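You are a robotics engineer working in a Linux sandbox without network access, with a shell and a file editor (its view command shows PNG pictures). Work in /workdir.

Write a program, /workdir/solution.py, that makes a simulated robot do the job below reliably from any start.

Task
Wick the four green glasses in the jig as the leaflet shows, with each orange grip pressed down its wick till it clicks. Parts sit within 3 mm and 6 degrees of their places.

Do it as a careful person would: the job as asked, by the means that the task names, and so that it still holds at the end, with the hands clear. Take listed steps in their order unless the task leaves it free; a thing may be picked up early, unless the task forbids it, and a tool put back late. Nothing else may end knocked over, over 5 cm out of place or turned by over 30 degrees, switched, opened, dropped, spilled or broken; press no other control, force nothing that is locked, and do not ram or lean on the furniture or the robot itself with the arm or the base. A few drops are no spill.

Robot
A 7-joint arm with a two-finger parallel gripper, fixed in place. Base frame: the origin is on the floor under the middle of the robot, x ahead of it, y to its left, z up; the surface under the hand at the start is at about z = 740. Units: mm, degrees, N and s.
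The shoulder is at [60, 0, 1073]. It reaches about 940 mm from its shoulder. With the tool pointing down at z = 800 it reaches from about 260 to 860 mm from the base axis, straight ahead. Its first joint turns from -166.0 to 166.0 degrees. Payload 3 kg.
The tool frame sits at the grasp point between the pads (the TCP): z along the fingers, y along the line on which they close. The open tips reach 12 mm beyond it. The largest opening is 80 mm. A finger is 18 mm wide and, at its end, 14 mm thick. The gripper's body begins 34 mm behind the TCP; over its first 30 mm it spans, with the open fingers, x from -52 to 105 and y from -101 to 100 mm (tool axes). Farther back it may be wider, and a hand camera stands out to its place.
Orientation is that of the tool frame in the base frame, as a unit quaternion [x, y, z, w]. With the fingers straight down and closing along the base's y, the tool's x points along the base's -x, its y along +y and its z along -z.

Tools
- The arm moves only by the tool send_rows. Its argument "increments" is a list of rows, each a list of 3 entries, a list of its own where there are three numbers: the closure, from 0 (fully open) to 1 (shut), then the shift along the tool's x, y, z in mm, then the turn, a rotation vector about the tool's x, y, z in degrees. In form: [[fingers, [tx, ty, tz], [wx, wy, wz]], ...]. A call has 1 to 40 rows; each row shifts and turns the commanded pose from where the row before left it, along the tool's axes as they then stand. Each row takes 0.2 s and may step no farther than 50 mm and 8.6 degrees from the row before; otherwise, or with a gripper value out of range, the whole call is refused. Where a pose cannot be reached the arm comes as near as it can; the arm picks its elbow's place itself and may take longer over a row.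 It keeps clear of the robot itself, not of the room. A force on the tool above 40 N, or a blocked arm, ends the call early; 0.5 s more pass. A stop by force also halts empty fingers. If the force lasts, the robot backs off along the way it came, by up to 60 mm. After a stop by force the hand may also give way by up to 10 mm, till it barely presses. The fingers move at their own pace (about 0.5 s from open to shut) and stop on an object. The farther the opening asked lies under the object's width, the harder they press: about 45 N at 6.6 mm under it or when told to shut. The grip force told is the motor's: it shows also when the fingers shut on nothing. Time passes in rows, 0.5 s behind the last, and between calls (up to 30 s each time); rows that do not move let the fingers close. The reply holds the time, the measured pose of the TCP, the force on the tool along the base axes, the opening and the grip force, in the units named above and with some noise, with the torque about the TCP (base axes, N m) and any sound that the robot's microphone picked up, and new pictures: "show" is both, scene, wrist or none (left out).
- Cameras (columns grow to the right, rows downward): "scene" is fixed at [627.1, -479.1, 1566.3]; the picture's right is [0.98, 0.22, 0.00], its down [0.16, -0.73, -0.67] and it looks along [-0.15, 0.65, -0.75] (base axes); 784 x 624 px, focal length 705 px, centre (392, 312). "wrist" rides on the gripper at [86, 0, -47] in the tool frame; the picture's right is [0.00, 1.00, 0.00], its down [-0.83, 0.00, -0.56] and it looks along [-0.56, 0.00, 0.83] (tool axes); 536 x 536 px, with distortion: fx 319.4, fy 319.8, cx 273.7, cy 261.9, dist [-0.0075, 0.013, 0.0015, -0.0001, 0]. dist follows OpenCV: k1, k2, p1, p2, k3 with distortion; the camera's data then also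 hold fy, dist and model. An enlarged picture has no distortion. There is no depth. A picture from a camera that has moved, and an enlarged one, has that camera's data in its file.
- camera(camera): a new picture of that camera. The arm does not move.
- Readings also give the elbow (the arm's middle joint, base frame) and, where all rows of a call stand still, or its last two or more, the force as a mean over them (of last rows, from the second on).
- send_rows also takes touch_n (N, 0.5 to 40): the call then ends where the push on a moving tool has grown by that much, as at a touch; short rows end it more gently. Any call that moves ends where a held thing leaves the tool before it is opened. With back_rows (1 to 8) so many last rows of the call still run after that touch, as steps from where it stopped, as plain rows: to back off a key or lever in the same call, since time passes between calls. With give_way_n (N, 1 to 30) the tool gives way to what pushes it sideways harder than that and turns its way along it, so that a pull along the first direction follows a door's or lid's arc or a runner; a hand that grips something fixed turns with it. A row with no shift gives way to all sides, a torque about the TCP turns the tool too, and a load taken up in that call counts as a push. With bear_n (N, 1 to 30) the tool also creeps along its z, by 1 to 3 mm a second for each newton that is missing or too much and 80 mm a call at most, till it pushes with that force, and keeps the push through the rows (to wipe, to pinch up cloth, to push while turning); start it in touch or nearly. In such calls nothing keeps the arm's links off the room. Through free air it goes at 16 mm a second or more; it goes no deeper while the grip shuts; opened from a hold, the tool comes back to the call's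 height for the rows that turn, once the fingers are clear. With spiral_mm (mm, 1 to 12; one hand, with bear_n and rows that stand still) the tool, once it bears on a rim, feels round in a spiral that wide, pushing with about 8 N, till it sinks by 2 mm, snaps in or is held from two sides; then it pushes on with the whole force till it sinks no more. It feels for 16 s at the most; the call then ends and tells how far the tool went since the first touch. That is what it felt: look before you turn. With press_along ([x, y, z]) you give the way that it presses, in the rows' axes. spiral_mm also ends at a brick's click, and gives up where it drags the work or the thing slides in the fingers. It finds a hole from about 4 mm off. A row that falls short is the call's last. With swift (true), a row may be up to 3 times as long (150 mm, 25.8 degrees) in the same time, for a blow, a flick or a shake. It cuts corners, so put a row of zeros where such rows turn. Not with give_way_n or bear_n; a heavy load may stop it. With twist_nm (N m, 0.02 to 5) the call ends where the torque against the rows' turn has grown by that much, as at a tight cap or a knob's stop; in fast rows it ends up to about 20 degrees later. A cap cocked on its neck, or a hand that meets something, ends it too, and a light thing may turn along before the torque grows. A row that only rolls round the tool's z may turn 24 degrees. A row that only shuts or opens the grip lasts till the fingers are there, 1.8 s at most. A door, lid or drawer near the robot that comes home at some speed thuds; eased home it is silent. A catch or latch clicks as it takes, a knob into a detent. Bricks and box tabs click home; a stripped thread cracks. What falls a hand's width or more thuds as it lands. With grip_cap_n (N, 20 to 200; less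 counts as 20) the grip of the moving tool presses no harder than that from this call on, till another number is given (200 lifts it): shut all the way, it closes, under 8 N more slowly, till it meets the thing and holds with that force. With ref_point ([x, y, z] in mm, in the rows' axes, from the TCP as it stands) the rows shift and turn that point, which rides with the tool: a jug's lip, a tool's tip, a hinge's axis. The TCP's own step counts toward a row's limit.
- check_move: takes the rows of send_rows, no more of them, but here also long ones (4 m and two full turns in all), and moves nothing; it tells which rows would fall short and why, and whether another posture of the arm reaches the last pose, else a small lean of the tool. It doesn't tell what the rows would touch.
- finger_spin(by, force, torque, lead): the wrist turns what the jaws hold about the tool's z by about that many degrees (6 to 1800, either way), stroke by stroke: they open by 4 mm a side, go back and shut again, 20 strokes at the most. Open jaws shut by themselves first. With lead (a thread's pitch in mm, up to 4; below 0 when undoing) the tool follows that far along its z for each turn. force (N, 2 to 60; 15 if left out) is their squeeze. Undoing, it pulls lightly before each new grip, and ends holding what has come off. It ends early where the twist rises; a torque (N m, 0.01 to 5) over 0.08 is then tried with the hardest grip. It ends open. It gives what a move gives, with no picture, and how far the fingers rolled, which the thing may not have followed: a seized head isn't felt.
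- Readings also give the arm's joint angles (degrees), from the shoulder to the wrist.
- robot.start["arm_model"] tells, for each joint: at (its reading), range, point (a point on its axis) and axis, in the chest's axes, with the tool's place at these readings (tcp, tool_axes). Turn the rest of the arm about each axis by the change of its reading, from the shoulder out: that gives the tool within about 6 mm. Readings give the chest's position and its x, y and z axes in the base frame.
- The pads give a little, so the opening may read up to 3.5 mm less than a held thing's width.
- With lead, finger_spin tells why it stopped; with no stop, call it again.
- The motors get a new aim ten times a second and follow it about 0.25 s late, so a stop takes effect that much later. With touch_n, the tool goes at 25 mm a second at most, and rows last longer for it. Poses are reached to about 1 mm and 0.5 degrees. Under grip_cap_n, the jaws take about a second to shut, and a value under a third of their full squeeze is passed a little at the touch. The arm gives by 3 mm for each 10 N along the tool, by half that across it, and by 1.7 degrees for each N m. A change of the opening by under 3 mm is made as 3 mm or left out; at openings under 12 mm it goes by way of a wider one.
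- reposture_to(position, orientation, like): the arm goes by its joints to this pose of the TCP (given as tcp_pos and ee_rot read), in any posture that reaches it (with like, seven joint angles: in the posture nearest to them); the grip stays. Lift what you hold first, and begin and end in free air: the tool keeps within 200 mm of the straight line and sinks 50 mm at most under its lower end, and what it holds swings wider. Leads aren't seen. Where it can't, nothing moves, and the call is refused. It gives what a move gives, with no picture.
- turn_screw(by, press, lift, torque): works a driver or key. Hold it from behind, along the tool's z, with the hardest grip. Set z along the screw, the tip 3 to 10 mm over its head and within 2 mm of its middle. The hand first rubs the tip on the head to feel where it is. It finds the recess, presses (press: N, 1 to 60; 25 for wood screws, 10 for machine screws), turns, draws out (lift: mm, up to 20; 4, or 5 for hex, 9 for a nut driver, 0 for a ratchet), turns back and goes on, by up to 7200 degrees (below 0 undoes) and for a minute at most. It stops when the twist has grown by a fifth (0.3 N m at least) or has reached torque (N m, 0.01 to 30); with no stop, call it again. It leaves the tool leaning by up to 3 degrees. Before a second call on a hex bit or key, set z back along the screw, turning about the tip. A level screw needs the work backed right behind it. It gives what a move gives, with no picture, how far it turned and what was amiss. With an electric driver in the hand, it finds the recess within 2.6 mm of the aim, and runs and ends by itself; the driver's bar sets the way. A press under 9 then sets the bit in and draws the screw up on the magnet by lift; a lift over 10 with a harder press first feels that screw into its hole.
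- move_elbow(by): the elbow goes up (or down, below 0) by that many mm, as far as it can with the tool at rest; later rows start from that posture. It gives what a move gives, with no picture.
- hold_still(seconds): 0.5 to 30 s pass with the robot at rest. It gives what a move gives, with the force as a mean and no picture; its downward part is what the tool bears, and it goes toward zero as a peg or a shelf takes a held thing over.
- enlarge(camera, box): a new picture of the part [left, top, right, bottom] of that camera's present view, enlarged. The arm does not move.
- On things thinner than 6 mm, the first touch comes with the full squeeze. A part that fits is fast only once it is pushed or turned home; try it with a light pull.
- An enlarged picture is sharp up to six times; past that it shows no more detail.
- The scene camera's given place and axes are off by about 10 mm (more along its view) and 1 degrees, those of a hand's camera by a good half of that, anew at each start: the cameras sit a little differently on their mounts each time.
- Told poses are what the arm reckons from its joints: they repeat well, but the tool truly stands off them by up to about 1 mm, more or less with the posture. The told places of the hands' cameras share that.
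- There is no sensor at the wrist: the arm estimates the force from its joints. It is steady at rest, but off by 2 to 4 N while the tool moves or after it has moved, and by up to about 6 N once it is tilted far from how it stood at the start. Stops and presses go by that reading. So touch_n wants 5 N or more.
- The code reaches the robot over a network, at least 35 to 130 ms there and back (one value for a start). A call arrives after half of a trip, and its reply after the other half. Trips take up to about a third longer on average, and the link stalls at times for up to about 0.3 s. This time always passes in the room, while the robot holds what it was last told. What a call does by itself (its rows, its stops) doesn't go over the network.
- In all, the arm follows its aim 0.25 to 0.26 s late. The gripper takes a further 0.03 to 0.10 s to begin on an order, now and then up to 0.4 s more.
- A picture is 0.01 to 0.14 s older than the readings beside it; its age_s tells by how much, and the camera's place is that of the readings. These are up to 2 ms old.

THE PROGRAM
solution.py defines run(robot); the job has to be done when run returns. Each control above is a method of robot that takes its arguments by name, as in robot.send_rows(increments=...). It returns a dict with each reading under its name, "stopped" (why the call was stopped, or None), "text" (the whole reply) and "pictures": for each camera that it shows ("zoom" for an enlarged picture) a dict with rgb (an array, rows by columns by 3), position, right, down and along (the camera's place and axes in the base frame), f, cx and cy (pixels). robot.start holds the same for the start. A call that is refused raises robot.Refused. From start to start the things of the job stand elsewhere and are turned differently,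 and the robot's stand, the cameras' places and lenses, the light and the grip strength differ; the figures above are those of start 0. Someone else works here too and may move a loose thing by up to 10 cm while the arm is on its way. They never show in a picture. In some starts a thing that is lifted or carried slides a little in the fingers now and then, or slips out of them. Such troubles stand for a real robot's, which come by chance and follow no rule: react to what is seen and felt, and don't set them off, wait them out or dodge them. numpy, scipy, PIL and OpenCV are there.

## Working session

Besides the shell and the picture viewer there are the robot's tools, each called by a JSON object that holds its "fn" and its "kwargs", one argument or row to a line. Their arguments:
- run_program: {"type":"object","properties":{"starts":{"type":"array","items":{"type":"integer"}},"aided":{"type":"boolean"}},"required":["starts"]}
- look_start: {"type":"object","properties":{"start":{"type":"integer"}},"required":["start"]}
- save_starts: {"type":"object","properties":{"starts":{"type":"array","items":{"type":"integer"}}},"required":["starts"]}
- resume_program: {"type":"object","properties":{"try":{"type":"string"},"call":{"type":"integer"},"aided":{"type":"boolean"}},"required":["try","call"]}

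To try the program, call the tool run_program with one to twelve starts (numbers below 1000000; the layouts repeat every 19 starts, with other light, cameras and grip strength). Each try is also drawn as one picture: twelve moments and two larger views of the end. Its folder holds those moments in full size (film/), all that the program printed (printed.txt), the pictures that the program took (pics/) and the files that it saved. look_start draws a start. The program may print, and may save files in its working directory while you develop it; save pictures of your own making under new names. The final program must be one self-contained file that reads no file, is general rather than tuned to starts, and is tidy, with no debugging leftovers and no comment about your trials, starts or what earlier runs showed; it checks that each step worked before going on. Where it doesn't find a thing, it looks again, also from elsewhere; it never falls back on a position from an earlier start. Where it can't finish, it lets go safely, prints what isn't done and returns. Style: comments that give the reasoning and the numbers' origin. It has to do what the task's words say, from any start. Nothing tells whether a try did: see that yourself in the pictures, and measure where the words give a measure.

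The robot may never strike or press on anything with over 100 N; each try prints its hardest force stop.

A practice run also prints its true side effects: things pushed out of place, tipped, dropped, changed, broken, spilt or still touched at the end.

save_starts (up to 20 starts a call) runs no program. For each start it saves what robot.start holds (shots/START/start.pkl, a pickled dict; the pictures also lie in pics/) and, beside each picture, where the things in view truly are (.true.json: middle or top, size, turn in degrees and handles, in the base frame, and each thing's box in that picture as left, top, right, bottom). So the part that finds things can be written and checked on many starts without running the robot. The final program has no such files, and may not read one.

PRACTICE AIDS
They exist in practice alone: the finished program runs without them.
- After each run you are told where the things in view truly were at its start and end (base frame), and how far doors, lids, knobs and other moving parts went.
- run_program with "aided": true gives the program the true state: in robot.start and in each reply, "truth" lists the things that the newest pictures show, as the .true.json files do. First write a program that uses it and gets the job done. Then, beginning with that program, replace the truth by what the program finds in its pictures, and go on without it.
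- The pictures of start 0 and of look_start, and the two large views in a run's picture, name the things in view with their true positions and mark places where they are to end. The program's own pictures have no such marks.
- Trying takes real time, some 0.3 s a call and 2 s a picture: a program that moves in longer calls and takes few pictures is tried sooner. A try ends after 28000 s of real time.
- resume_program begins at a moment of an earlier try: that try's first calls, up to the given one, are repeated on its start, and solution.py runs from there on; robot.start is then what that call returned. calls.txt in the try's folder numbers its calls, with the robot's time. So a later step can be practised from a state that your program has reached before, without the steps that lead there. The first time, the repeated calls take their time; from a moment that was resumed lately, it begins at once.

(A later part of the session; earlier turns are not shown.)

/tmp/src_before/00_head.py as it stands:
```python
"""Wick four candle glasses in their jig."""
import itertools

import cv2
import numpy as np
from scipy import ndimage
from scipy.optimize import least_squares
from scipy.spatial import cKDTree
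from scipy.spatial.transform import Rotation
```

```bash
cd /workdir; ls; wc -l src/*.py; cat src/00_head.py src/10_geom.py src/15_shapes.py
```

```text
build.py
dev
devlib.py
exp
mont.py
pics
runs
shots
solution.py
src
start0
   10 src/00_head.py
   85 src/10_geom.py
  116 src/15_shapes.py
  129 src/20_view.py
  275 src/25_fit.py
  145 src/30_arm.py
  247 src/40_bench.py
  201 src/50_plan.py
  222 src/60_job.py
  297 src/70_work.py
 1727 total
"""Wick four candle glasses in their jig."""
import copy
import itertools

import cv2
import numpy as np
from scipy import ndimage
from scipy.optimize import least_squares
from scipy.spatial import cKDTree
from scipy.spatial.transform import Rotation
# ---------------------------------------------------------------- poses (4 x 4, mm and degrees)

UP = np.array([0., 0., 1.])


def unit(v):
    return np.asarray(v, float) / np.linalg.norm(v)


def turn(rotvec):
    return Rotation.from_rotvec(np.asarray(rotvec, float), degrees=True).as_matrix()


def turn_of(R):
    return Rotation.from_matrix(R).as_rotvec(degrees=True)


def pose(p=(0, 0, 0), R=None):
    T = np.eye(4)
    T[:3, 3] = p
    if R is not None:
        T[:3, :3] = R
    return T


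def inv(T):
    return pose(-T[:3, :3].T @ T[:3, 3], T[:3, :3].T)


def apply(T, points):
    return np.asarray(points, float) @ T[:3, :3].T + T[:3, 3]


def shifted(T, by):
    return pose(T[:3, 3] + by, T[:3, :3])


def flat(p, yaw):
    """Pose of something that stands upright at p."""
    return pose(p, turn([0, 0, yaw]))


def heading(v):
    return float(np.degrees(np.arctan2(v[1], v[0])))


def level(yaw):
    """The horizontal unit vector with that heading."""
    return np.array([np.cos(np.radians(yaw)), np.sin(np.radians(yaw)), 0.])


def wrap(angle):
    return (angle + 180.) % 360. - 180.


def angle_between(a, b):
    return float(np.degrees(np.arccos(np.clip(unit(a) @ unit(b), -1, 1))))


def swing(a, b):
    """The least turn that takes direction a to direction b."""
    axis = np.cross(a, b)
    if np.linalg.norm(axis) < 1e-9:
        axis = np.cross(a, [.6, .48, .64])
    return turn(unit(axis) * angle_between(a, b))


def hand(yaw, pitch=0., roll=0.):
    """Tool axes: fingers down, camera looking towards yaw. Pitch above 0 lifts the camera's side."""
    return turn([0, 0, yaw]) @ np.diag([-1., 1., -1.]) @ turn([0, pitch, 0]) @ turn([roll, 0, 0])


def hand_angles(R):
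    """Yaw, pitch and roll as hand() takes them."""
    yaw, pitch, roll = Rotation.from_matrix(R @ np.diag([-1., 1., -1.])).as_euler('ZYX', degrees=True)
    return yaw, pitch, -roll


def ring(radius, z, n=48):
    a = np.linspace(0, 2 * np.pi, n, endpoint=False)
    return np.stack([radius * np.cos(a), radius * np.sin(a), np.full(n, float(z))], 1)


def corners(low, high):
    return np.array(list(itertools.product(*zip(low, high))), float)
# ---------------------------------------------------------------- the kit and the hand
# Sizes in mm, measured on the kit. A thing's origin is the middle of its underside, z is its up.

def ramp(x, zero, one):
    return np.clip((x - zero) / (one - zero), 0, 1)


def drum(radius, low, high, top_radius=None):
    return np.vstack([ring(radius, low), ring(top_radius or radius, high)])


def block(length, width, low, high):
    return corners((-length / 2, -width / 2, low), (length / 2, width / 2, high))


class Kind:
    """A sort of thing: its convex pieces, its mouths and measures of a pixel's tones.

    A mouth is (middle, radius, 1 on top or -1 below, -1 if darker than its rim or 1 if lighter).
    looks (or else also) rises by 1 or more across a clear edge into it; stands_out tells it from all else (0 to 1).
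    """

    def __init__(self, name, size, pieces, looks, mouths=(), stands_out=None, also=None, faint_below=-1.):
        self.name, self.size, self.pieces, self.mouths = name, size, pieces, mouths
        self.looks, self.stands_out, self.also = looks, stands_out or looks, also
        self.faint_below = faint_below        # its outline is often unseen below this height
        self.round = size[0] == size[1]
        self.middle = np.array([0, 0, size[2] / 2])
        self.boxes = np.array([(piece.min(0), piece.max(0)) for piece in pieces])
        self.skin = np.vstack([skin_of(piece) for piece in pieces])

    def pinched(self, direction, share):
        """The same kind as it looks between the pads, which press it narrower along that direction."""
        kind = copy.copy(self)
        kind.pieces = [piece - (1 - share) * np.outer(piece @ direction, direction) for piece in self.pieces]
        return kind


def skin_of(piece, gap=3.5):
    """Points on the surface of a block or drum, for clearance checks."""
    low, high = piece.min(0), piece.max(0)
    gap = max(gap, (high - low).max() / 70)
    axes = [np.linspace(a, b, int(np.ceil((b - a) / gap)) + 1) for a, b in zip(low, high)]
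    grid = np.stack(np.meshgrid(*axes, indexing='ij'), -1).reshape(-1, 3)
    if len(piece) == 8:
        return grid[((grid == low) | (grid == high)).any(1)]
    lids = grid[((grid[:, 2] == low[2]) | (grid[:, 2] == high[2])) & (np.hypot(grid[:, 0], grid[:, 1]) < high[0])]
    return np.vstack([lids] + [ring(high[0], z, max(6, int(7 * high[0] / gap))) for z in axes[2]])


POCKETS = 82. * np.array([-1.5, -.5, .5, 1.5])      # along the jig
STAND_HOLES = 44. * np.array([-1.5, -.5, .5, 1.5])
STAND_FLOOR = 6.                                    # where a wick's tab rests in the stand
RECESS = 3.                                         # how far the seat of the tab lies under the glass's floor
BAR_STEP = 5.                                       # the step under a bar, which drops into the glass

# Tones are natural logs against the grey board: red = R/G, blue = B/G, light = G. The limits lie
# about half way between each material and its neighbours (red, blue, light):
# jig .5 -.3 -.3; stand .35 -.5 .5; bar .13 -.3 .8; grip .65 -1.3 .3; table .13 0 .4; mat -.4 0 .3.
BOARD = Kind('board', (800, 330, 12), [block(800, 330, 11.9, 12)],
             lambda red, blue, light: -(light / 2 + 3 * abs(red + .03)) / .3,
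             stands_out=lambda red, blue, light: ramp(light / 2 + 3 * abs(red + .03), .8, -.1))
JIG = Kind('jig', (345, 85, 28), [block(345, 85, 2, 28)],
           lambda red, blue, light: ramp(red, .15, .35) * ramp(light, .7, .3) * ramp(blue, -.9, -.6),
           [((x, 0, 26), 26, 1, -1) for x in POCKETS])
STAND = Kind('stand', (180, 42, 32), [block(180, 42, 0, 32)],
             lambda red, blue, light: ramp(red, .1, .25) * ramp(blue, -.15, -.35) * ramp(light, -.7, -.3),
             [((x, 0, 31), 8.7, 1, -1) for x in STAND_HOLES])
LEAFLET = Kind('leaflet', (420, 2, 300), [block(424, 2, 0, 300)], None)         # an A3 sheet on a card
# Glass takes red and light away from whatever lies behind it, but where it is seen at a graze it mirrors the board.
GLASS = Kind('glass', (52, 52, 62), [drum(25, 0, 62, 26)],
             lambda red, blue, light: -(light + red) / .15,
             [((0, 0, 62), 26, 1, 1), ((0, 0, 62), 23, 1, 1)],
             stands_out=lambda red, blue, light: ramp(red, -.1, -.3) * ramp(light, .15, -.15),
             also=lambda red, blue, light: -np.sqrt(red ** 2 + blue ** 2 + (light + .2) ** 2 / 4) / .15, faint_below=40.)
WICK = Kind('wick', (15, 15, 95), [drum(1.5, 4, 92), drum(7.5, 0, 1), drum(1.5, 92, 95, .7)],
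            lambda red, blue, light: (light + blue) / .25)
TAB = Kind('tab', (15, 15, 1), [drum(7.5, 0, .6)], WICK.looks)
BAR = Kind('bar', (72, 16, 14),
           [block(72, 16, BAR_STEP, 14), np.vstack([block(41, 15.5, 0, 5)[1::2], block(38, 13, 0, 5)[::2]])],
           lambda red, blue, light: ramp(blue, -.06, -.18) * ramp(red, -.08, 0) * ramp(red + blue, .1, -.03)
           * ramp(red, .55, .42) * ramp(light, -1.2, -.5),
           [((0, 0, 14), 2.1, 1, -1), ((0, 0, 0), 5.7, -1, -1)])
GRIP = Kind('grip', (15, 15, 16), [drum(7.5, 0, 16)],
            lambda red, blue, light: ramp(red - blue, .6, 1.4),
            [((0, 0, 16), 1.7, 1, -1), ((0, 0, 0), 5.2, -1, -1)])

# How high each part's underside ends above the jig's, in the leaflet's order: the pocket's floor,
# the recess in the glass's floor, the glass's rim less the bar's step, the bar's top.
SEATS = {GLASS: 14., WICK: 21., BAR: 71., GRIP: 85.}

TIP = 12.      # the fingertips' reach beyond the TCP
OPEN = 80.     # the widest opening
PAD = np.array([0., 0., 3.])       # the middle of the pads, which are 18 mm square


def finger_boxes(opening):
    """Low and high corners in the tool's axes: each finger's pad, slanting neck and root."""
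    half = opening / 2
    one = np.array([[(-9, half, -6), (9, half + 14, TIP)],
                    [(-10, half, -15), (10, half + 20, -6)],
                    [(-11, half, -34), (11, half + 26, -15)]], float)
    other = one * [1, -1, 1]
    other[:, :, 1] = other[:, ::-1, 1]
    return np.vstack([one, other])


# The rest of the hand, measured in the scene camera: palm, housing, the box on its back,
# the camera and its stalk, the flange with its handle, the wrist.
BODY_BOXES = np.array([[(-21, -103, -60), (21, 103, -34)],
                       [(-28, -103, -118), (28, 103, -60)],
                       [(-56, -18, -85), (-20, 18, -45)],
                       [(73, -15, -88), (112, 15, -49)],
                       [(20, -8, -104), (80, 8, -66)],
                       [(-50, -105, -160), (50, 105, -110)],
                       [(-60, -60, -300), (60, 60, -160)]], float)
```

```bash
cd /workdir; cat src/20_view.py src/25_fit.py
```

```text
# ---------------------------------------------------------------- pictures

class View:
    """An enlarged (so undistorted) hand-camera picture and the place it was taken from."""

    def __init__(self, picture, eye, opening):
        self.rgb, self.eye_unit = picture['rgb'], eye
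        self.f = float(picture['f'])
        # The told centre counts from the picture's corner; arrays count from the first pixel's middle.
        self.centre = np.array([picture['cx'], picture['cy']], float) - .5
        self.told = camera_pose(picture)
        self.tool = self.told @ inv(eye.told_mount)
        self.hand = [(self.tool, np.vstack([finger_boxes(opening) + np.array([[-.7], [.7]]), BODY_BOXES[:1]]))]
        self.update()

    def update(self):
        """Take over the camera's latest calibration."""
        self.pose = self.told @ self.eye_unit.fix
        self.eye = self.pose[:3, 3]
        self.smooth = cv2.GaussianBlur(self.rgb.astype(np.float32), (0, 0), .8)
        log = np.log(self.smooth + 4) - np.log(self.eye_unit.grey + 4).astype(np.float32)
        self.tones = (log[..., 0] - log[..., 1], log[..., 2] - log[..., 1], log[..., 1])
        self.maps = {}

    def rated(self, measure):
        """The picture under one of a kind's measures."""
        if measure not in self.maps:
            self.maps[measure] = measure(*self.tones).astype(np.float32)
        return self.maps[measure]

    def scale(self, points):
        """Millimetres per pixel at these points."""
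        return np.maximum((np.asarray(points, float) - self.eye) @ self.pose[:3, 2], 1.) / self.f

    def pixels(self, points):
        c = (np.asarray(points, float) - self.eye) @ self.pose[:3, :3]
        return self.centre + self.f * c[..., :2] / np.maximum(c[..., 2:], 1.)

    def rays(self, pixels):
        d = (np.asarray(pixels, float) - self.centre) / self.f
        return np.concatenate([d, np.ones_like(d[..., :1])], -1) @ self.pose[:3, :3].T

    def sees(self, points, blockers=(), border=2.):
        """Which points lie in the picture, hidden neither by the hand nor by a blocker's box."""
        points = np.asarray(points, float)
        px = self.pixels(points)
        seen = ((px >= border) & (px <= np.array(self.rgb.shape[1::-1]) - 1 - border)).all(-1)
        seen[seen] = in_sight(self.eye, points[seen], [*self.hand, *blockers])
        return seen

    def at_height(self, points, z):
        """Where the lines of sight to these points cross that height."""
        return self.eye + (points - self.eye) * (z - self.eye[2]) / (points[..., 2:] - self.eye[2])


def in_sight(eye, points, blockers):
    """Which points no box hides from the eye. A blocker is a pose and its boxes."""
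    free = np.ones(len(points), bool)
    for T, boxes in blockers:
        start, way = apply(inv(T), eye), (points - eye) @ T[:3, :3]
        way[way == 0] = 1e-9
        for low, high in boxes:
            a, b = (low - start) / way, (high - start) / way
            enter, leave = np.minimum(a, b).max(-1), np.maximum(a, b).min(-1)
            free &= ~((enter < leave) & (enter < 1) & (leave > 0))
    return free


def camera_pose(picture):
    u, _, vt = np.linalg.svd(np.array([picture['right'], picture['down'], picture['along']], float).T)
    return pose(picture['position'], u @ vt)


def sample(image, pixels):
    pixels = np.asarray(pixels, np.float32)
    return cv2.remap(image, pixels[..., 0], pixels[..., 1], cv2.INTER_LINEAR, borderMode=cv2.BORDER_REPLICATE)


def calibrate(views):
    """How the hand camera truly sits against its told place, and the scene points that tell it.

    Rays to the same detail from two poses have to meet. The unknowns are the mount's six errors and,
    held near zero, each view's own six (the arm's reckoning: about 0.3 mm and 0.04 degrees).
    """
    sift = cv2.SIFT_create(1500, contrastThreshold=.015)
    found = []
    for view in views:
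        keys, marks = sift.detectAndCompute(cv2.cvtColor(view.rgb, cv2.COLOR_RGB2GRAY), None)
        # OpenCV's SIFT reports places a quarter of a pixel too far right and down.
        d = (np.array([key.pt for key in keys]).reshape(-1, 2) - .25 - view.centre) / view.f
        found.append((np.column_stack([d, np.ones(len(d))]), marks))
    rows = []
    for i, j in itertools.combinations(range(len(views)), 2):
        if min(len(found[i][0]), len(found[j][0])) > 2:
            rows += [(i, j, *found[i][0][a.queryIdx], *found[j][0][a.trainIdx])
                     for a, b in cv2.BFMatcher().knnMatch(found[i][1], found[j][1], k=2)
                     if a.distance < .7 * b.distance]
    pairs = np.array(rows).reshape(-1, 8)
    told = np.array([view.told for view in views])
    spread = np.array([8.] * 3 + [.8] * 3 + ([.3] * 3 + [.04] * 3) * len(views))

    def meet(x, pairs):
        x = x.reshape(-1, 6)
        errors = np.tile(np.eye(4), (len(x), 1, 1))
        errors[:, :3, :3], errors[:, :3, 3] = turn(x[:, 3:]), x[:, :3]
        cameras = told @ errors[0] @ errors[1:]
        A, B = cameras[pairs[:, 0].astype(int)], cameras[pairs[:, 1].astype(int)]
        a = np.einsum('nij,nj->ni', A[:, :3, :3], pairs[:, 2:5])
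        b = np.einsum('nij,nj->ni', B[:, :3, :3], pairs[:, 5:8])
        base, normal = B[:, :3, 3] - A[:, :3, 3], np.cross(a, b)
        square = (normal ** 2).sum(1) + 1e-12
        far_a = (np.cross(base, b) * normal).sum(1) / square
        far_b = (np.cross(base, a) * normal).sum(1) / square
        miss = (normal * base).sum(1) / np.sqrt(square) * views[0].f / (np.hypot(far_a, far_b) + 1e-6)
        return miss, np.minimum(far_a, far_b), A[:, :3, 3] + a * far_a[:, None]

    x, good = np.zeros(len(spread)), pairs
    for limit, usual in ((18, 2.), (2, .3), (1, .25)):          # pixels
        miss, far, _ = meet(x, pairs)
        good = pairs[(abs(miss) < limit) & (far > 120) & (far < 2000)]
        if len(good) < 150:
            return None

        def cost(x):
            e = meet(x, good)[0] / usual
            return np.concatenate([np.sign(e) * np.sqrt(np.log1p(e * e)), x / spread])
        x = least_squares(cost, x, x_scale=spread, max_nfev=15).x
    miss, _, points = meet(x, good)
    return pose(x[:3], turn(x[3:6])), points[abs(miss) < .5]
# ---------------------------------------------------------------- fitting a thing's outline to pictures

def outline(kind, T, view, count=90):
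    """Points on the silhouette and round the mouths: place, outward direction in the picture, the mouth's tone or 0."""
    hulls = []
    for piece in kind.pieces:
        world = apply(T, piece)
        px = view.pixels(world)
        order = cv2.convexHull(px.astype(np.float32), returnPoints=False)[:, 0]
        hulls.append((world[order], px[order]))
    sides = [np.roll(px, -1, 0) - px for _, px in hulls]
    lengths = [np.linalg.norm(side, axis=1) + 1e-9 for side in sides]
    normals = [np.stack([side[:, 1], -side[:, 0]], 1) / n[:, None] for side, n in zip(sides, lengths)]
    gap = max(sum(n.sum() for n in lengths) / count, 1.5)
    points, outward = [], []
    for k, (world, px) in enumerate(hulls):
        ends = np.cumsum(lengths[k])
        at = np.arange(gap / 2, ends[-1], gap)
        i = np.searchsorted(ends, at)
        share = 1 - (ends[i] - at) / lengths[k][i]
        p = world[i] + (np.roll(world, -1, 0) - world)[i] * share[:, None]
        free = np.ones(len(p), bool)
        for m, (_, other) in enumerate(hulls):
            if m != k:
                beyond = (view.pixels(p) + normals[k][i])[:, None] - other
                free &= (beyond * normals[m]).sum(-1).max(1) > 0
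        points.append(p[free])
        outward.append(normals[k][i][free])
    shade = [np.zeros(len(p)) for p in points]
    for centre, radius, side, tone in kind.mouths:
        to_eye = unit(view.eye - apply(T, centre))
        if side * T[:3, 2] @ to_eye > .15 and radius / view.scale(apply(T, centre)) > 4:
            p = apply(T, ring(radius, 0, 20 if radius < 20 else 36) + centre)
            px = view.pixels(p)
            along = np.roll(px, -1, 0) - np.roll(px, 1, 0)
            n = np.stack([along[:, 1], -along[:, 0]], 1) / np.linalg.norm(along, axis=1)[:, None]
            # A light mouth shows only on its near side, against the wall behind it.
            shows = (tone < 0) | ((p - apply(T, centre)) @ to_eye > .15 * radius)
            points.append(p[shows])
            outward.append((n * np.sign((n * (px - px.mean(0))).sum(1))[:, None])[shows])
            shade.append(np.full(shows.sum(), tone))
    return np.vstack(points), np.vstack(outward), np.concatenate(shade)


def find_edges(kind, view, px, outward, tone, reach):
    """Along each outward line, the offset (pixels) of the likeliest edge and the trust in it (0 to 1).

    The thing's colours choose the edge; the plain colour step places it, since that has no bias.
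    """
    step = max(reach / 14, .7)
    half = int(np.ceil(reach / step)) + 3
    offsets = np.arange(-half, half + 1) * step
    line = px[:, None] + outward[:, None] * offsets[:, None]
    aside = outward[:, None, ::-1] * [1, -1] * max(step / 3, .8)

    def profile(image):
        return sum(sample(image, line + k * aside) for k in (-2, -1, 0, 1, 2)) / 5
    colour = profile(view.smooth)
    like = np.array([profile(view.rated(measure)) for measure in (kind.looks, kind.also) if measure])
    like = np.where(tone[:, None] == 0, like, tone[:, None] * np.log(colour.sum(-1) + 12) / .3)
    # A bright thing's hue bleeds some pixels into a dark ground, so the ground is also read farther out.
    ground = np.minimum(like, like[..., np.minimum(np.arange(len(offsets)) + int(3.5 / step), len(offsets) - 1)])
    sense = np.clip(like[..., :-6] - ground[..., 6:], 0, 1).max(0)
    change = np.linalg.norm(colour[:, 2:] - colour[:, :-2], axis=-1)
    before, here, after = change[:, 1:-3], change[:, 2:-2], change[:, 3:-1]
    trust = sense * ramp(here / (colour[:, 3:-3].mean(-1) + 30), .015, .08) * ((here >= before) & (here > after))
    score = trust * here ** .3 * np.exp(-.7 * (offsets[3:-3] / reach) ** 2)
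    best = np.arange(len(px)), score.argmax(1)
    bend = np.minimum(before[best] - 2 * here[best] + after[best], -1e-6)
    fine = np.clip((before[best] - after[best]) / (2 * bend), -.5, .5)
    return offsets[3:-3][best[1]] + fine * step, trust[best]


class Fit:
    """A pose and the share of the visible outline that has an edge where the pose puts it."""

    def __init__(self, T, support, shares, seen):
        self.T, self.support, self.shares, self.seen = T, support, shares, seen


def slide(kind, guess, views, span, blockers=(), axes=np.eye(3)[:2]):
    """The guess shifted along two axes, by up to span, to where its outline best parts the kind's look
    from the background; and how well (-1 to 1). It brings a rough guess within the reach of fit()."""
    grid = np.linspace(-span, span, 15)
    shifts = np.stack(np.meshgrid(grid, grid), -1).reshape(-1, 2) @ axes
    total, count = np.zeros(len(shifts)), 20
    for view in views:
        p, outward, tone = outline(kind, guess, view)
        use = view.sees(p, blockers)
        if use.any():
            px = view.pixels(p[use] + shifts[:, None])
            across = outward[use] * np.maximum(span / 10 / view.scale(p[use]), 1.5)[:, None]

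            def step(image):
                return np.clip(sample(image, px - across) - sample(image, px + across), -1, 1)
            edge = np.max([step(view.rated(measure)) for measure in (kind.looks, kind.also) if measure], 0)
            total += np.where(tone[use] == 0, edge, tone[use] * step(view.tones[2] / .3)).sum(1)
            count += use.sum()
    score = total / count - .02 * np.linalg.norm(shifts, axis=1) / span
    return shifted(guess, shifts[score.argmax()]), float(score.max())


def fit(kind, guess, views, reach, spread, blockers=(), axes=np.eye(3), pivot=None):
    """Move a thing from the guess until its outline lies on the edges in all views.

    reach is how far (mm) an edge is looked for at first; spread is how far the guess may be off in shift
    (mm) and turn (degrees) along the given axes, turning about the pivot (its middle if left out).
    """
    x, spread = np.zeros(6), np.asarray(spread, float)
    pivot = apply(guess, kind.middle) if pivot is None else pivot

    def moved(x):
        R = turn(axes @ x[3:])
        return pose(pivot + axes @ x[:3] - R @ pivot, R) @ guess

    def measure(T, view, reach):
        p, outward, tone = outline(kind, T, view)
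        use = view.sees(p, blockers)
        if use.sum() < 6:
            return None
        p, outward, tone = p[use], outward[use], tone[use]
        scale = view.scale(p)
        offset, trust = find_edges(kind, view, view.pixels(p), outward, tone, max(reach / scale.mean(), 3))
        # An edge is good to a pixel, and the camera's place to 0.2 mm.
        worth = np.where(apply(inv(T), p)[:, 2] < kind.faint_below, .25, 1.)
        return p, outward, offset * scale, trust, np.hypot(scale, .2), worth, use.mean()

    reaches = [reach] + [r for r in reach * .7 ** np.arange(12) if r > .7] + [.7, .7]
    for r in reaches:
        T = moved(x)
        rows, gaps, weights, limits = [], [], [], []
        for view in views:
            m = measure(T, view, r)
            if m is None:
                continue
            p, outward, gap, trust, grain, _, _ = m
            ray = (p - view.eye) @ view.pose[:3, :3]
            n = np.column_stack([outward, -(outward * ray[:, :2]).sum(1) / ray[:, 2]]) @ view.pose[:3, :3].T
            lever = np.cross(p - pivot - axes @ x[:3], n) * np.pi / 180
            rows.append(np.hstack([n @ axes, lever @ axes]))
            gaps.append(gap)
            # Neighbouring edge points err alike, so about every fourth counts.
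            weights.append(trust / np.maximum(grain, r / 8) ** 2 / 4)
            limits.append(np.maximum(grain, r / 3))
        if not rows:
            return Fit(guess, 0., [0.] * len(views), 0.)
        J, gap, weight, limit = np.vstack(rows), *map(np.concatenate, (gaps, weights, limits))
        dx = np.zeros(6)
        for _ in range(4):
            w = weight / (1 + ((gap - J @ dx) / limit) ** 2) ** 2
            dx = np.linalg.solve((J.T * w) @ J + np.diag(spread ** -2), (J.T * w) @ gap - x / spread ** 2)
        x = x + dx
    T = moved(x)
    shares, seen = [], []
    for view in views:
        m = measure(T, view, .7)
        _, _, gap, trust, grain, worth, visible = m or (0, 0, 0., 0., 1., 1., 0.)
        shares.append(float(np.average(ramp(trust, .1, .4) * ramp(abs(gap) / grain, 2.5, 1.2), weights=worth)))
        seen.append(visible)
    return Fit(T, float(np.dot(shares, seen) / max(sum(seen), 1e-6)), shares, float(sum(seen)))


def fit_held(kind, in_hand, view):
    """The part's pose in the fingers now. It can have slid in the pads' plane and turned between them."""
    tool = view.tool
    pivot, down = apply(tool, PAD), unit(tool[:3, 1] * tool[2, 1] - UP)
    plane = np.array([down, .3 * np.cross(tool[:3, 1], down)])        # it slides mostly downward

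    def fitted(T, reach, shift, lean):
        return fit(kind, T, [view], reach, [shift, .7, shift, .5, lean, .5], (), tool[:3, :3], pivot)
    best = fitted(tool @ in_hand, 2, 1, 1)
    leant = [tool @ pose(PAD, turn([0, lean, 0])) @ pose(-PAD) @ in_hand for lean in range(-42, 43, 6)]
    guesses = sorted((slide(kind, T, [view], 12, axes=plane) for T in leant), key=lambda guess: -guess[1])
    other = max((fitted(T, 2.5, 1.5, 3) for T in [tool @ in_hand] + [T for T, _ in guesses[:5]]), key=lambda f: f.support)
    # A free fit always does a little better than a bound one.
    return other if other.support > best.support + .08 else best


def find_tab(view, near, share):
    """The held wick's tab, if it lay at the height of that point; None if it is not to be seen there."""
    tab, guess = TAB.pinched(unit(view.tool[:3, 1] * (1, 1, 0)), share), pose(near)
    for span in (16, 3):
        guess, _ = slide(tab, guess, [view], span)
    f = fit(tab, guess, [view], 1.5, [2, 2, .01, .01, .01, .01])
    return f.T[:3, 3] if f.support > .5 and f.seen > .5 else None


def find_threads(views, low, high, allowed):
    """The ends of straight, thin, white lines between two heights, the longest first.

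    A point in space is kept if it is allowed and most views that see it show such a line there.
    """
    ridges, wide = [], []
    for view in views:
        per_mm = 1 / view.scale(view.at_height(view.eye + view.pose[:3, 2], (low + high) / 2))
        ridge = cv2.morphologyEx(view.rated(WICK.looks), cv2.MORPH_TOPHAT, np.ones((int(8 * per_mm) + 2,) * 2))
        ridges.append(ridge > 2)
        wide.append(cv2.dilate(ridges[-1].astype(np.float32), np.ones((3, 3))))
    clouds = [np.zeros((0, 3))]
    for view, ridge in zip(views, ridges):
        rays = view.rays(2 * np.argwhere(ridge[::2, ::2])[:, ::-1])
        points = view.at_height(view.eye + rays[rays[:, 2] < -.2, None], np.arange(low, high, 1.5)[:, None])
        if len(points):
            seen = np.array([other.sees(points) for other in views])
            hits = (seen * [sample(image, other.pixels(points)) > .5 for other, image in zip(views, wide)]).sum(0)
            clouds.append(points[(hits >= 2) & (hits > .7 * seen.sum(0))])
    cloud = np.unique(np.round(np.vstack(clouds) / 1.5), axis=0) * 1.5
    cloud, threads, random = cloud[allowed(cloud)], [], np.random.default_rng(0)
    while len(threads) < 6 and len(cloud) > 20:
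        best, tree = np.zeros((0, 3)), cKDTree(cloud)
        for a in cloud[random.integers(len(cloud), size=250)]:
            around = cloud[tree.query_ball_point(a, WICK.size[2] * .6)]
            for b in around[random.integers(len(around), size=4)]:
                if np.linalg.norm(b - a) > 15:
                    line = around[np.linalg.norm(np.cross(around - a, unit(b - a)), axis=1) < 2.5]
                    best = line if len(line) > len(best) else best
        if len(best) < 20:
            break
        centre = best.mean(0)
        axis = np.linalg.svd(best - centre, full_matrices=False)[2][0]
        along, off = (cloud - centre) @ axis, np.linalg.norm(np.cross(cloud - centre, axis), axis=1)
        inside = abs(along) < WICK.size[2] * .8
        threads.append(centre + np.percentile(along[inside & (off < 2.5)], [.5, 99.5])[:, None] * axis)
        cloud = cloud[~inside | (off > 6)]
    return threads


class Chart:
    """A grid laid level over the work, on which views are combined as if seen from straight above."""

    def __init__(self, frame, low, high, cell):
        self.frame, self.cell = frame, cell
        x, y = np.meshgrid(np.arange(low[0], high[0], cell), np.arange(low[1], high[1], cell))
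        self.points = apply(frame, np.stack([x, y, np.zeros_like(x)], -1))

    def gather(self, views, measure, z, blockers=()):
        """The measure's mean over the views that see each cell at height z, and how many do."""
        points = self.points.copy()
        points[..., 2] = z
        total, count = np.zeros(points.shape[:2], np.float32), np.zeros(points.shape[:2], np.float32)
        for view in views:
            seen = view.sees(points, blockers)
            total += sample(view.rated(measure), view.pixels(points)) * seen
            count += seen
        return total / np.maximum(count, 1), count

    def match(self, values, seen, length, width, margin, round_=False):
        """For each cell: the best contrast of such a patch against the margin round it, and its heading."""
        n = int((np.hypot(length, width) / 2 + margin * 1.5) / self.cell) + 2
        x, y = np.meshgrid(*[np.arange(-n, n + 1) * self.cell] * 2)
        seen = (seen > 0).astype(np.float32)
        best, angles = np.full(values.shape, -1., np.float32), np.zeros(values.shape)
        for angle in [0] if round_ else np.arange(0, 180, min(15., np.degrees(width / length) / 3, 1500 / length)):
            c, s, _ = level(angle)
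            out = (np.hypot(x, y) - length / 2 if round_ else
                   np.maximum(abs(x * c + y * s) - length / 2, abs(y * c - x * s) - width / 2))
            means = []
            for area in ((out < 0) & (out > -20), (out > self.cell) & (out < self.cell + margin)):
                kernel = (area / area.sum()).astype(np.float32)
                share = cv2.filter2D(seen, -1, kernel, borderType=cv2.BORDER_CONSTANT)
                total = cv2.filter2D(values * seen, -1, kernel, borderType=cv2.BORDER_CONSTANT)
                means.append((total / np.maximum(share, .05), share))
            score = (means[0][0] - means[1][0]) * ramp(means[0][1], .2, .9) * ramp(means[1][1], .1, .4)
            angles[score > best] = angle + heading(self.frame[:3, 0])
            best = np.maximum(best, score)
        return best, angles

    def peaks(self, score, angles, least, apart, most):
        """The best cells, at least so far apart: (place, heading, score)."""
        score, found = score.copy(), []
        while len(found) < most and score.max() > least:
            at = np.unravel_index(score.argmax(), score.shape)
            found.append((self.points[at].copy(), angles[at], float(score[at])))
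            score[np.linalg.norm(self.points - self.points[at], axis=-1) < apart] = -1
        return found
```

```bash
cd /workdir; cat src/30_arm.py src/40_bench.py
```

```text
# ---------------------------------------------------------------- arm and eye

class Trouble(Exception):
    """A step did not work out. If things are not as they were thought to be, near tells where to look."""

    def __init__(self, why, near=None):
        super().__init__(why)
        self.near = near


class Arm:
    """Sends absolute poses through the robot's relative rows."""

    def __init__(self, robot):
        self.robot = robot
        self.clicks = 0
        self.note(robot.start)
        self.aim = self.tool.copy()          # what the robot is taken to be aiming at
        self.closure = float(np.clip(1 - self.width / OPEN, 0, 1))
        model = robot.start['arm_model']
        self.shoulder = np.add(robot.start['chest position'], model['point'][0])
        self.wrist_range = model['range'][6]

    def note(self, reply):
        self.reply, self.joints = reply, reply['joint angles']
        self.stopped = reply['stopped'] or ('out of reach' if 'out of reach' in reply['text'] else None)
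        self.tool = pose(reply['tcp_pos'], Rotation.from_quat(reply['ee_rot']).as_matrix())
        self.width, self.force = reply['gripper_width'], np.array(reply['ft_force'], float)
        self.clicks += any(sound in str(reply.get('heard')) for sound in ('snap', 'click'))

    def bearing(self, p):
        return heading(np.asarray(p) - self.shoulder)

    def wound_yaw(self, T):
        """The tool's yaw, counted so that it passes through no stop of the last joint."""
        middle = self.bearing(T[:3, 3]) - np.mean(self.wrist_range)
        return middle + wrap(hand_angles(T[:3, :3])[0] - middle)

    def reaches(self, T, slack=0.):
        """A quick test from the arm's build; check_move has the last word.

        The wrist joint lies 207 mm behind the TCP and 88 mm aside, and at most 719 mm from the shoulder.
        """
        z = T[:3, 2]
        to_shoulder = self.shoulder - (T[:3, 3] - 207 * z)
        along = to_shoulder @ z
        span = np.hypot(np.linalg.norm(to_shoulder - along * z) - 88, along)
        last_joint = self.bearing(T[:3, 3]) - self.wound_yaw(T)
        return 190 < span < 706 + slack and self.wrist_range[0] + 20 - slack < last_joint < self.wrist_range[1] - 20 + slack

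    def within_reach(self, T, slack=0.):
        """The pose, drawn towards the robot if it lies too far out."""
        nearer = (shifted(T, -by * level(self.bearing(T[:3, 3]))) for by in range(0, 200, 5))
        return next((near for near in nearer if self.reaches(near, slack)), T)

    def between(self, A, B, step, turn_step=8., eased=False):
        """Poses from A (left out) to B, on a straight line and with the wrist wound the allowed way."""
        a, b = (np.array([self.wound_yaw(T), *hand_angles(T[:3, :3])[1:]]) for T in (A, B))
        sweep = abs(b - a)[0] + np.linalg.norm((b - a)[1:])
        n = max(int(np.ceil(max(np.linalg.norm(B[:3, 3] - A[:3, 3]) / step, sweep / turn_step))), 1)
        pace = np.array([.5] + [1.] * (n - 1) + [.5]) if eased and n > 1 else np.ones(n)
        return [pose(A[:3, 3] + s * (B[:3, 3] - A[:3, 3]), hand(*(a + s * (b - a))))
                for s in np.cumsum(pace) / pace.sum()]

    def rows(self, start, poses):
        steps = [inv(A) @ B for A, B in zip([start] + poses, poses)]
        return [[self.closure, d[:3, 3].tolist(), turn_of(d[:3, :3]).tolist()] for d in steps]

    def follow(self, poses, **options):
        """Run through the poses; says whether the arm got through without a stop."""
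        for k in range(0, len(poses), 40):
            part = poses[k:k + 40]
            self.note(self.robot.send_rows(increments=self.rows(self.aim, part), **options))
            self.aim = part[-1].copy()
            if self.stopped:
                self.aim = self.tool.copy()
                return False
        return True

    def move(self, *stops, step=45., still=1, **options):
        """Go straight from stop to stop, and learn from where the arm ends how its aim is off."""
        poses = []
        for A, B in zip((self.aim,) + stops, stops):
            if not np.allclose(A, B, atol=.01):
                # A still row at each stop keeps the lagging arm from cutting the corner.
                poses += self.between(A, B, step, eased=True) + [B]
        if not self.follow(poses + [stops[-1]] * (still - bool(poses)), **options):
            return False
        # Joint friction scatters the end by some 0.4 mm, so only a part of a small error is real.
        off = self.tool[:3, 3] - self.aim[:3, 3]
        share = 1. if np.linalg.norm(off) > 2.5 else .4
        twist = turn_of(self.tool[:3, :3] @ self.aim[:3, :3].T)
        self.aim = pose(self.aim[:3, 3] + share * off, turn(share * twist) @ self.aim[:3, :3])
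        return True

    def raise_elbow(self):
        """From move to move the elbow sags sideways (the third joint turns), until the first joint meets its stop."""
        for _ in range(3):
            if abs(self.joints[2]) > 15:
                self.note(self.robot.move_elbow(by=200))

    def unwind(self, z):
        """Get back to the posture with the elbow on top, at a height where the hand may swing wide."""
        self.move(pose((*self.aim[:2, 3], z), self.aim[:3, :3]))
        bearing = self.bearing(self.tool[:3, 3])
        # The joints' angles are those of an arm that holds its hand straight down at middle reach.
        self.note(self.robot.reposture_to(position=(480 * level(bearing) + UP * z).tolist(),
                                          orientation=Rotation.from_matrix(hand(bearing)).as_quat().tolist(),
                                          like=[bearing, 0, 0, 110, 0, 70, 0]))
        self.aim = self.tool.copy()

    def open_to(self, opening):
        self.closure = float(np.clip(1 - opening / OPEN, 0, 1))
        self.follow([self.aim.copy()])


class Eye:
    """The hand camera."""

    def __init__(self, robot, arm):
        self.robot, self.arm = robot, arm
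        self.lens = robot.start['pictures']['wrist']
        self.told_mount = inv(arm.tool) @ camera_pose(self.lens)
        self.fix = np.eye(4)
        self.grey = np.array([88., 88., 80.])       # the board's usual colour, until it is measured

    @property
    def mount(self):
        return self.told_mount @ self.fix

    def look(self, points=None, margin=6.):
        """A picture of the whole view, or enlarged round the given points with a margin in mm."""
        size = np.array(self.lens['rgb'].shape[1::-1])
        side, low = size.min(), np.zeros(2)
        if points is not None:
            c = apply(inv(self.arm.tool @ self.mount), points)
            depth = np.maximum(c[:, 2:], 20.)
            px = np.array([self.lens['cx'], self.lens['cy']]) + self.lens['f'] * c[:, :2] / depth
            # Past six times there is no more detail.
            side = int(np.clip(np.ptp(px, axis=0).max() + 2 * margin * self.lens['f'] / depth.min(), side / 6, side))
            low = np.clip((px.min(0) + px.max(0) - side) / 2, 0, size - side)
        box = [int(low[0]), int(low[1]), int(low[0]) + int(side), int(low[1]) + int(side)]
        view = View(self.robot.enlarge(camera='wrist', box=box)['pictures']['zoom'], self, self.arm.width)
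        self.arm.tool = view.tool.copy()            # finer than the readings' rounded quaternion
        return view
# ---------------------------------------------------------------- what stands where

TABLE_GUESS = 740.          # the task's figure; the pictures then give the true height
SURE, FAIR = .8, .55        # shares of an outline that are found: no need to look further; the thing is there
SITES = range(len(POCKETS))


class Thing:
    def __init__(self, kind, T):
        self.kind, self.T = kind, T
        self.site = None            # the pocket at which it is seated
        self.moves = 0              # how often it has been set down for a new hold
        self.doubted = False        # it needs a close look
        self.confirmed = False      # it was doubted and has had that look

    @property
    def middle(self):
        return apply(self.T, self.kind.middle)

    @property
    def tilt(self):
        return angle_between(self.T[:3, 2], UP)

    @property
    def top(self):
        return self.T[2, 3] + self.kind.size[2]

    def skin(self):
        return apply(self.T, self.kind.skin)

    def covers(self, points, margin=0.):
        """Which points lie over or under this level thing."""
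        local = abs(apply(inv(self.T), points)[..., :2])
        if self.kind.round:
            return np.linalg.norm(local, axis=-1) < self.kind.size[0] / 2 + margin
        return (local < np.array(self.kind.size[:2]) / 2 + margin).all(-1)

    def gaps(self, points):
        """How far the points are from it; below 0 inside."""
        local = apply(inv(self.T), points).reshape(-1, 3)
        if self.kind.round:
            local = np.column_stack([np.hypot(local[:, 0], local[:, 1]), np.zeros(len(local)), local[:, 2]])
        return box_gaps(local, self.kind.boxes).min(1).reshape(np.shape(points)[:-1])


def box_gaps(points, boxes):
    """Signed distances, points by boxes."""
    d = np.maximum(boxes[:, 0] - points[:, None], points[:, None] - boxes[:, 1])
    return np.linalg.norm(np.maximum(d, 0), axis=-1) + np.minimum(d.max(-1), 0)


def best_of(fits):
    return max(fits, key=lambda f: f.support, default=Fit(np.eye(4), 0., [], 0.))


def find_block(kind, views, chart, floor, z_spread):
    """The board, the jig or the stand: found on the chart by its colour and size, then fitted."""
    score, angles = chart.match(*chart.gather(views, kind.stands_out, floor + kind.size[2]), *kind.size[:2], 12)
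    # The table's own edge runs close beside the board's, so guesses to either side are tried too.
    best = best_of(fit(kind, flat([*p[:2], floor] + aside * level(yaw + 90), yaw), views, 10, [15, 15, z_spread, .05, .05, 4])
                   for p, yaw, _ in chart.peaks(score, angles, .12, 40, 2) for aside in (0, -12, 12))
    return Thing(kind, best.T) if best.support > .45 else None


def find_leaflet(points, views, board):
    """The leaflet as a thing. It is the one steep plane full of detail near the board."""
    table = board.T[2, 3]
    points = points[(points[:, 2] > table + 25) & board.covers(points, 250)]
    if len(points) < 30:
        return None
    best = np.zeros(len(points), bool)
    for a, b, c in points[np.random.default_rng(0).integers(len(points), size=(400, 3))]:
        normal = np.cross(b - a, c - a)
        if np.linalg.norm(normal) > 100 and abs(unit(normal)[2]) < .8:
            near = abs((points - a) @ unit(normal)) < 2.5
            best = near if near.sum() > best.sum() else best
    if best.sum() < 25:
        return None
    centre = points[best].mean(0)
    normal = np.linalg.svd(points[best] - centre, full_matrices=False)[2][2]
    normal *= np.sign(normal[2])
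    along = unit(np.cross(UP, normal))
    up = np.cross(normal, along)
    foot = centre + up * (table - centre[2]) / up[2]
    # Its ends are where a strip along its white foot steps down to the table's tone, a sheet's width apart.
    u, n = np.arange(-460., 461., 2.), int(LEAFLET.size[0] / 2)
    strip = foot + u[:, None] * along + np.arange(6., 24., 4.)[:, None, None] * up
    total, count = np.zeros(len(u)), np.zeros(len(u))
    for view in views:
        seen = view.sees(strip)
        total += (sample(view.tones[2], view.pixels(strip)) * seen).sum(0)
        count += seen.sum(0)
    rise = ndimage.gaussian_filter1d(np.interp(u, u[count > 0], total[count > 0] / count[count > 0]), 1.5, order=1)
    inside = (points[best] - foot) @ along
    allowed = (u[:-n] < np.percentile(inside, 2) + 5) & (u[n:] > np.percentile(inside, 98) - 5)
    middle = u[np.argmax(rise[:-n] - rise[n:] + allowed)] + n
    return Thing(LEAFLET, pose(foot + middle * along, np.column_stack([along, -normal, up])))


class Bench:
    """The board with all that stands on it and by it."""

    def __init__(self, board, jig, stand, leaflet):
        self.board, self.jig, self.stand, self.leaflet = board, jig, stand, leaflet
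        self.parts = []

    def of(self, kind):
        return [part for part in self.parts if part.kind is kind]

    def at(self, kind, site):
        return next((part for part in self.of(kind) if part.site == site), None)

    def next_kind(self, site):
        """What the site needs next; None if it has all."""
        return next((kind for kind in SEATS if not self.at(kind, site)), None)

    def seat(self, kind, site):
        """Where that part belongs. Bars lie across the jig; the round parts may have any turn."""
        return self.jig.T @ flat((POCKETS[site], 0, SEATS[kind]), 90)

    def homes(self, kind):
        """The seats, and for wicks also the stand's holes."""
        holes = [self.stand.T @ pose((x, 0, STAND_FLOOR)) for x in STAND_HOLES if kind is WICK]
        return holes + [self.seat(kind, site) for site in SITES]

    def sits(self, part, site):
        """Whether the part is in its seat there. A grip counts as soon as it is on the wick."""
        offset = inv(self.seat(part.kind, site)) @ part.T
        return (np.hypot(*offset[:2, 3]) < 2.8 and -3 < offset[2, 3] < (12 if part.kind is GRIP else 2) and part.tilt < 4
                and (part.kind.round or abs(offset[1, 0]) < np.sin(np.radians(5))))

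    def settle(self):
        """Work out anew which parts are seated, from the glasses upward."""
        for part in self.parts:
            part.site = None
        for kind, site in itertools.product(SEATS, SITES):
            for part in self.of(kind):
                if self.next_kind(site) is kind and self.sits(part, site):
                    part.site = site

    def in_the_way(self, site):
        """The loose parts in or over that pocket."""
        glass = Thing(GLASS, self.seat(GLASS, site))
        return [part for part in self.parts if part.site is None and glass.covers(part.skin()).any()]

    def floor(self, points, below=-np.inf):
        """The height of the table, board, jig or stand under each point, or of a seated part that ends below that."""
        z = np.full(np.shape(points)[:-1], self.board.T[2, 3])
        for thing in (self.board, self.jig, self.stand):
            z[thing.covers(points)] = thing.top
        for site in SITES:
            seat = self.seat(GLASS, site)[:3, 3]
            z[np.linalg.norm(points[..., :2] - seat[:2], axis=-1) < 27] = seat[2]
        for part in self.of(GLASS) + self.of(BAR):
            if part.site is not None and part.top < below:
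                z[part.covers(points)] = part.top
        return z

    def rested(self, kind, R, middle):
        """The pose of a part so turned, let down from that place until it meets something."""
        T = pose(middle - R @ kind.middle, R)
        skin = apply(T, kind.skin)
        return shifted(T, UP * (self.floor(skin, middle[2] + 3) - skin[:, 2]).max())

    def others(self, *left_out):
        return [t for t in [self.jig, self.stand, self.leaflet] + self.parts if t not in left_out]

    def blockers(self, near, *left_out):
        """What may hide that place from the camera. Glass hides nothing."""
        return [(t.T, t.kind.boxes) for t in self.others(*left_out) if t.kind is not GLASS and t.gaps(near) < 160]

    def spot(self, kind, views):
        """Places that show the kind's colour in a patch of its size: (place, heading, score)."""
        length, width, height, cell = (40, 40, 20, 4.) if kind is GLASS else (*kind.size[:2], 10, 2.)
        # Parts can have dropped off the board, but the table ends 15 mm before its near edge.
        half = np.array(BOARD.size[:2]) / 2
        charts = [Chart(self.board.T, -half - (50, 15), half + (50, 80), cell)]
        charts[0].points[..., 2] = self.floor(charts[0].points) + height
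        if kind is not GLASS and self.at(GLASS, 0):         # or they lie on top of the glasses
            charts.append(Chart(shifted(self.jig.T, UP * SEATS[GRIP]), (-200, -80), (200, 80), cell))
        found = []
        for chart in charts:
            values, count = chart.gather(views, kind.stands_out, chart.points[..., 2], [(self.leaflet.T, LEAFLET.boxes)])
            if kind is BAR:             # the stand is of much the same wood
                count[self.stand.covers(chart.points, 5)] = 0
            found += chart.peaks(*chart.match(values, count, length, width, width / 3, kind.round), .2, .9 * width, 12)
        return found

    def propped(self, part):
        """Whether the part stands on a step or touches something, so that it could rest at a slant."""
        skin = part.skin()
        foot = skin[skin[:, 2] < skin[:, 2].min() + 16]
        return np.ptp(self.floor(foot)) > 3 or any(thing.gaps(skin).min() < 2 for thing in self.others()
                                                   if np.linalg.norm(thing.middle - part.middle) > 6)

    def refit(self, kind, T, views, blockers):
        """A fit that keeps to the height and the lean of a pose in which the part can rest."""
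        if kind is WICK:
            return fit(kind, T, views, 3, [1, 1, .5, 1, 1, .01], blockers, pivot=T[:3, 3])
        return fit(kind, T, views, 2 + kind.size[2] / 9, [6, 6, 1.2, .3, .3, 10], blockers)

    def stray_wicks(self, views, *left_out):
        """Fits of the wicks that these views show besides the known ones, however they lie."""
        known = [thing for thing in self.others(*left_out) if thing.kind is not GLASS]

        def allowed(points):
            return (self.board.covers(points, 80) & (points[:, 2] > self.floor(points) - 1)
                    & np.all([thing.gaps(points) > (4 if thing.kind is WICK else 0) for thing in known], 0))
        fits = []
        for ends in find_threads(views, self.board.T[2, 3], self.jig.T[2, 3] + 130, allowed):
            # The tab may be at either end, and either end may be hidden.
            guesses = [pose(start, swing(UP, b - a)) for a, b in (ends, ends[::-1])
                       for start in (a, a - 4 * unit(b - a), b - WICK.size[2] * unit(b - a))]
            blockers = self.blockers(ends.mean(0), *left_out)
            fits.append(best_of(fit(WICK, T, views, 4, [2, 2, 5, 3, 3, .01], blockers, T[:3, :3]) for T in guesses))
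        return fits

    def make_out(self, kind, place, yaw, views, *left_out, upright_only=False):
        """The best fit of a part at about that place: at home or upright if that fits well, else however it may rest."""
        span, blockers = 6 + kind.size[2] / 3, self.blockers(place, *left_out)

        def guess(R):
            T, score = slide(kind, self.rested(kind, R, place), views, span, blockers)
            return score, self.rested(kind, R, apply(T, kind.middle))

        def free(T):
            f = fit(kind, T, views, span / 3, [6, 6, 7, 12, 12, 10], blockers)
            part = Thing(kind, f.T)
            if self.propped(part):
                return f
            # On a flat floor it can only stand, lie or stand on its head.
            R = f.T[:3, :3]
            face = R[2] * (abs(R[2]) == abs(R[2]).max()) if not kind.round or abs(R[2, 2]) > .7 else R[2] * (1, 1, 0)
            return self.refit(kind, self.rested(kind, swing(R @ face, UP) @ R, part.middle), views, blockers)
        upright = turn([0, 0, yaw])
        rests = [T for T in self.homes(kind) if np.linalg.norm(apply(T, kind.middle) - place) < 22]
        best = best_of(self.refit(kind, T, views, blockers) for T in rests + ([] if kind is WICK else [guess(upright)[1]]))
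        if best.support > SURE or upright_only:
            return best
        if kind is WICK:
            other = best_of(f for f in self.stray_wicks(views, *left_out) if Thing(kind, f.T).gaps(place) < 25)
        else:
            turns = [turn(tilt * level(yaw + a)) @ upright for tilt in ((0, 22, 90) if kind is GLASS else (0, 90, 180))
                     for a in (range(0, 360, 30 if kind.round else 180) if tilt % 180 else [0])]
            other = best_of(map(free, [best.T] + [T for _, T in sorted(map(guess, turns), key=lambda g: -g[0])[:6]]))
        # A free fit always does a little better than a bound one.
        return other if other.support > best.support + .06 else best
```

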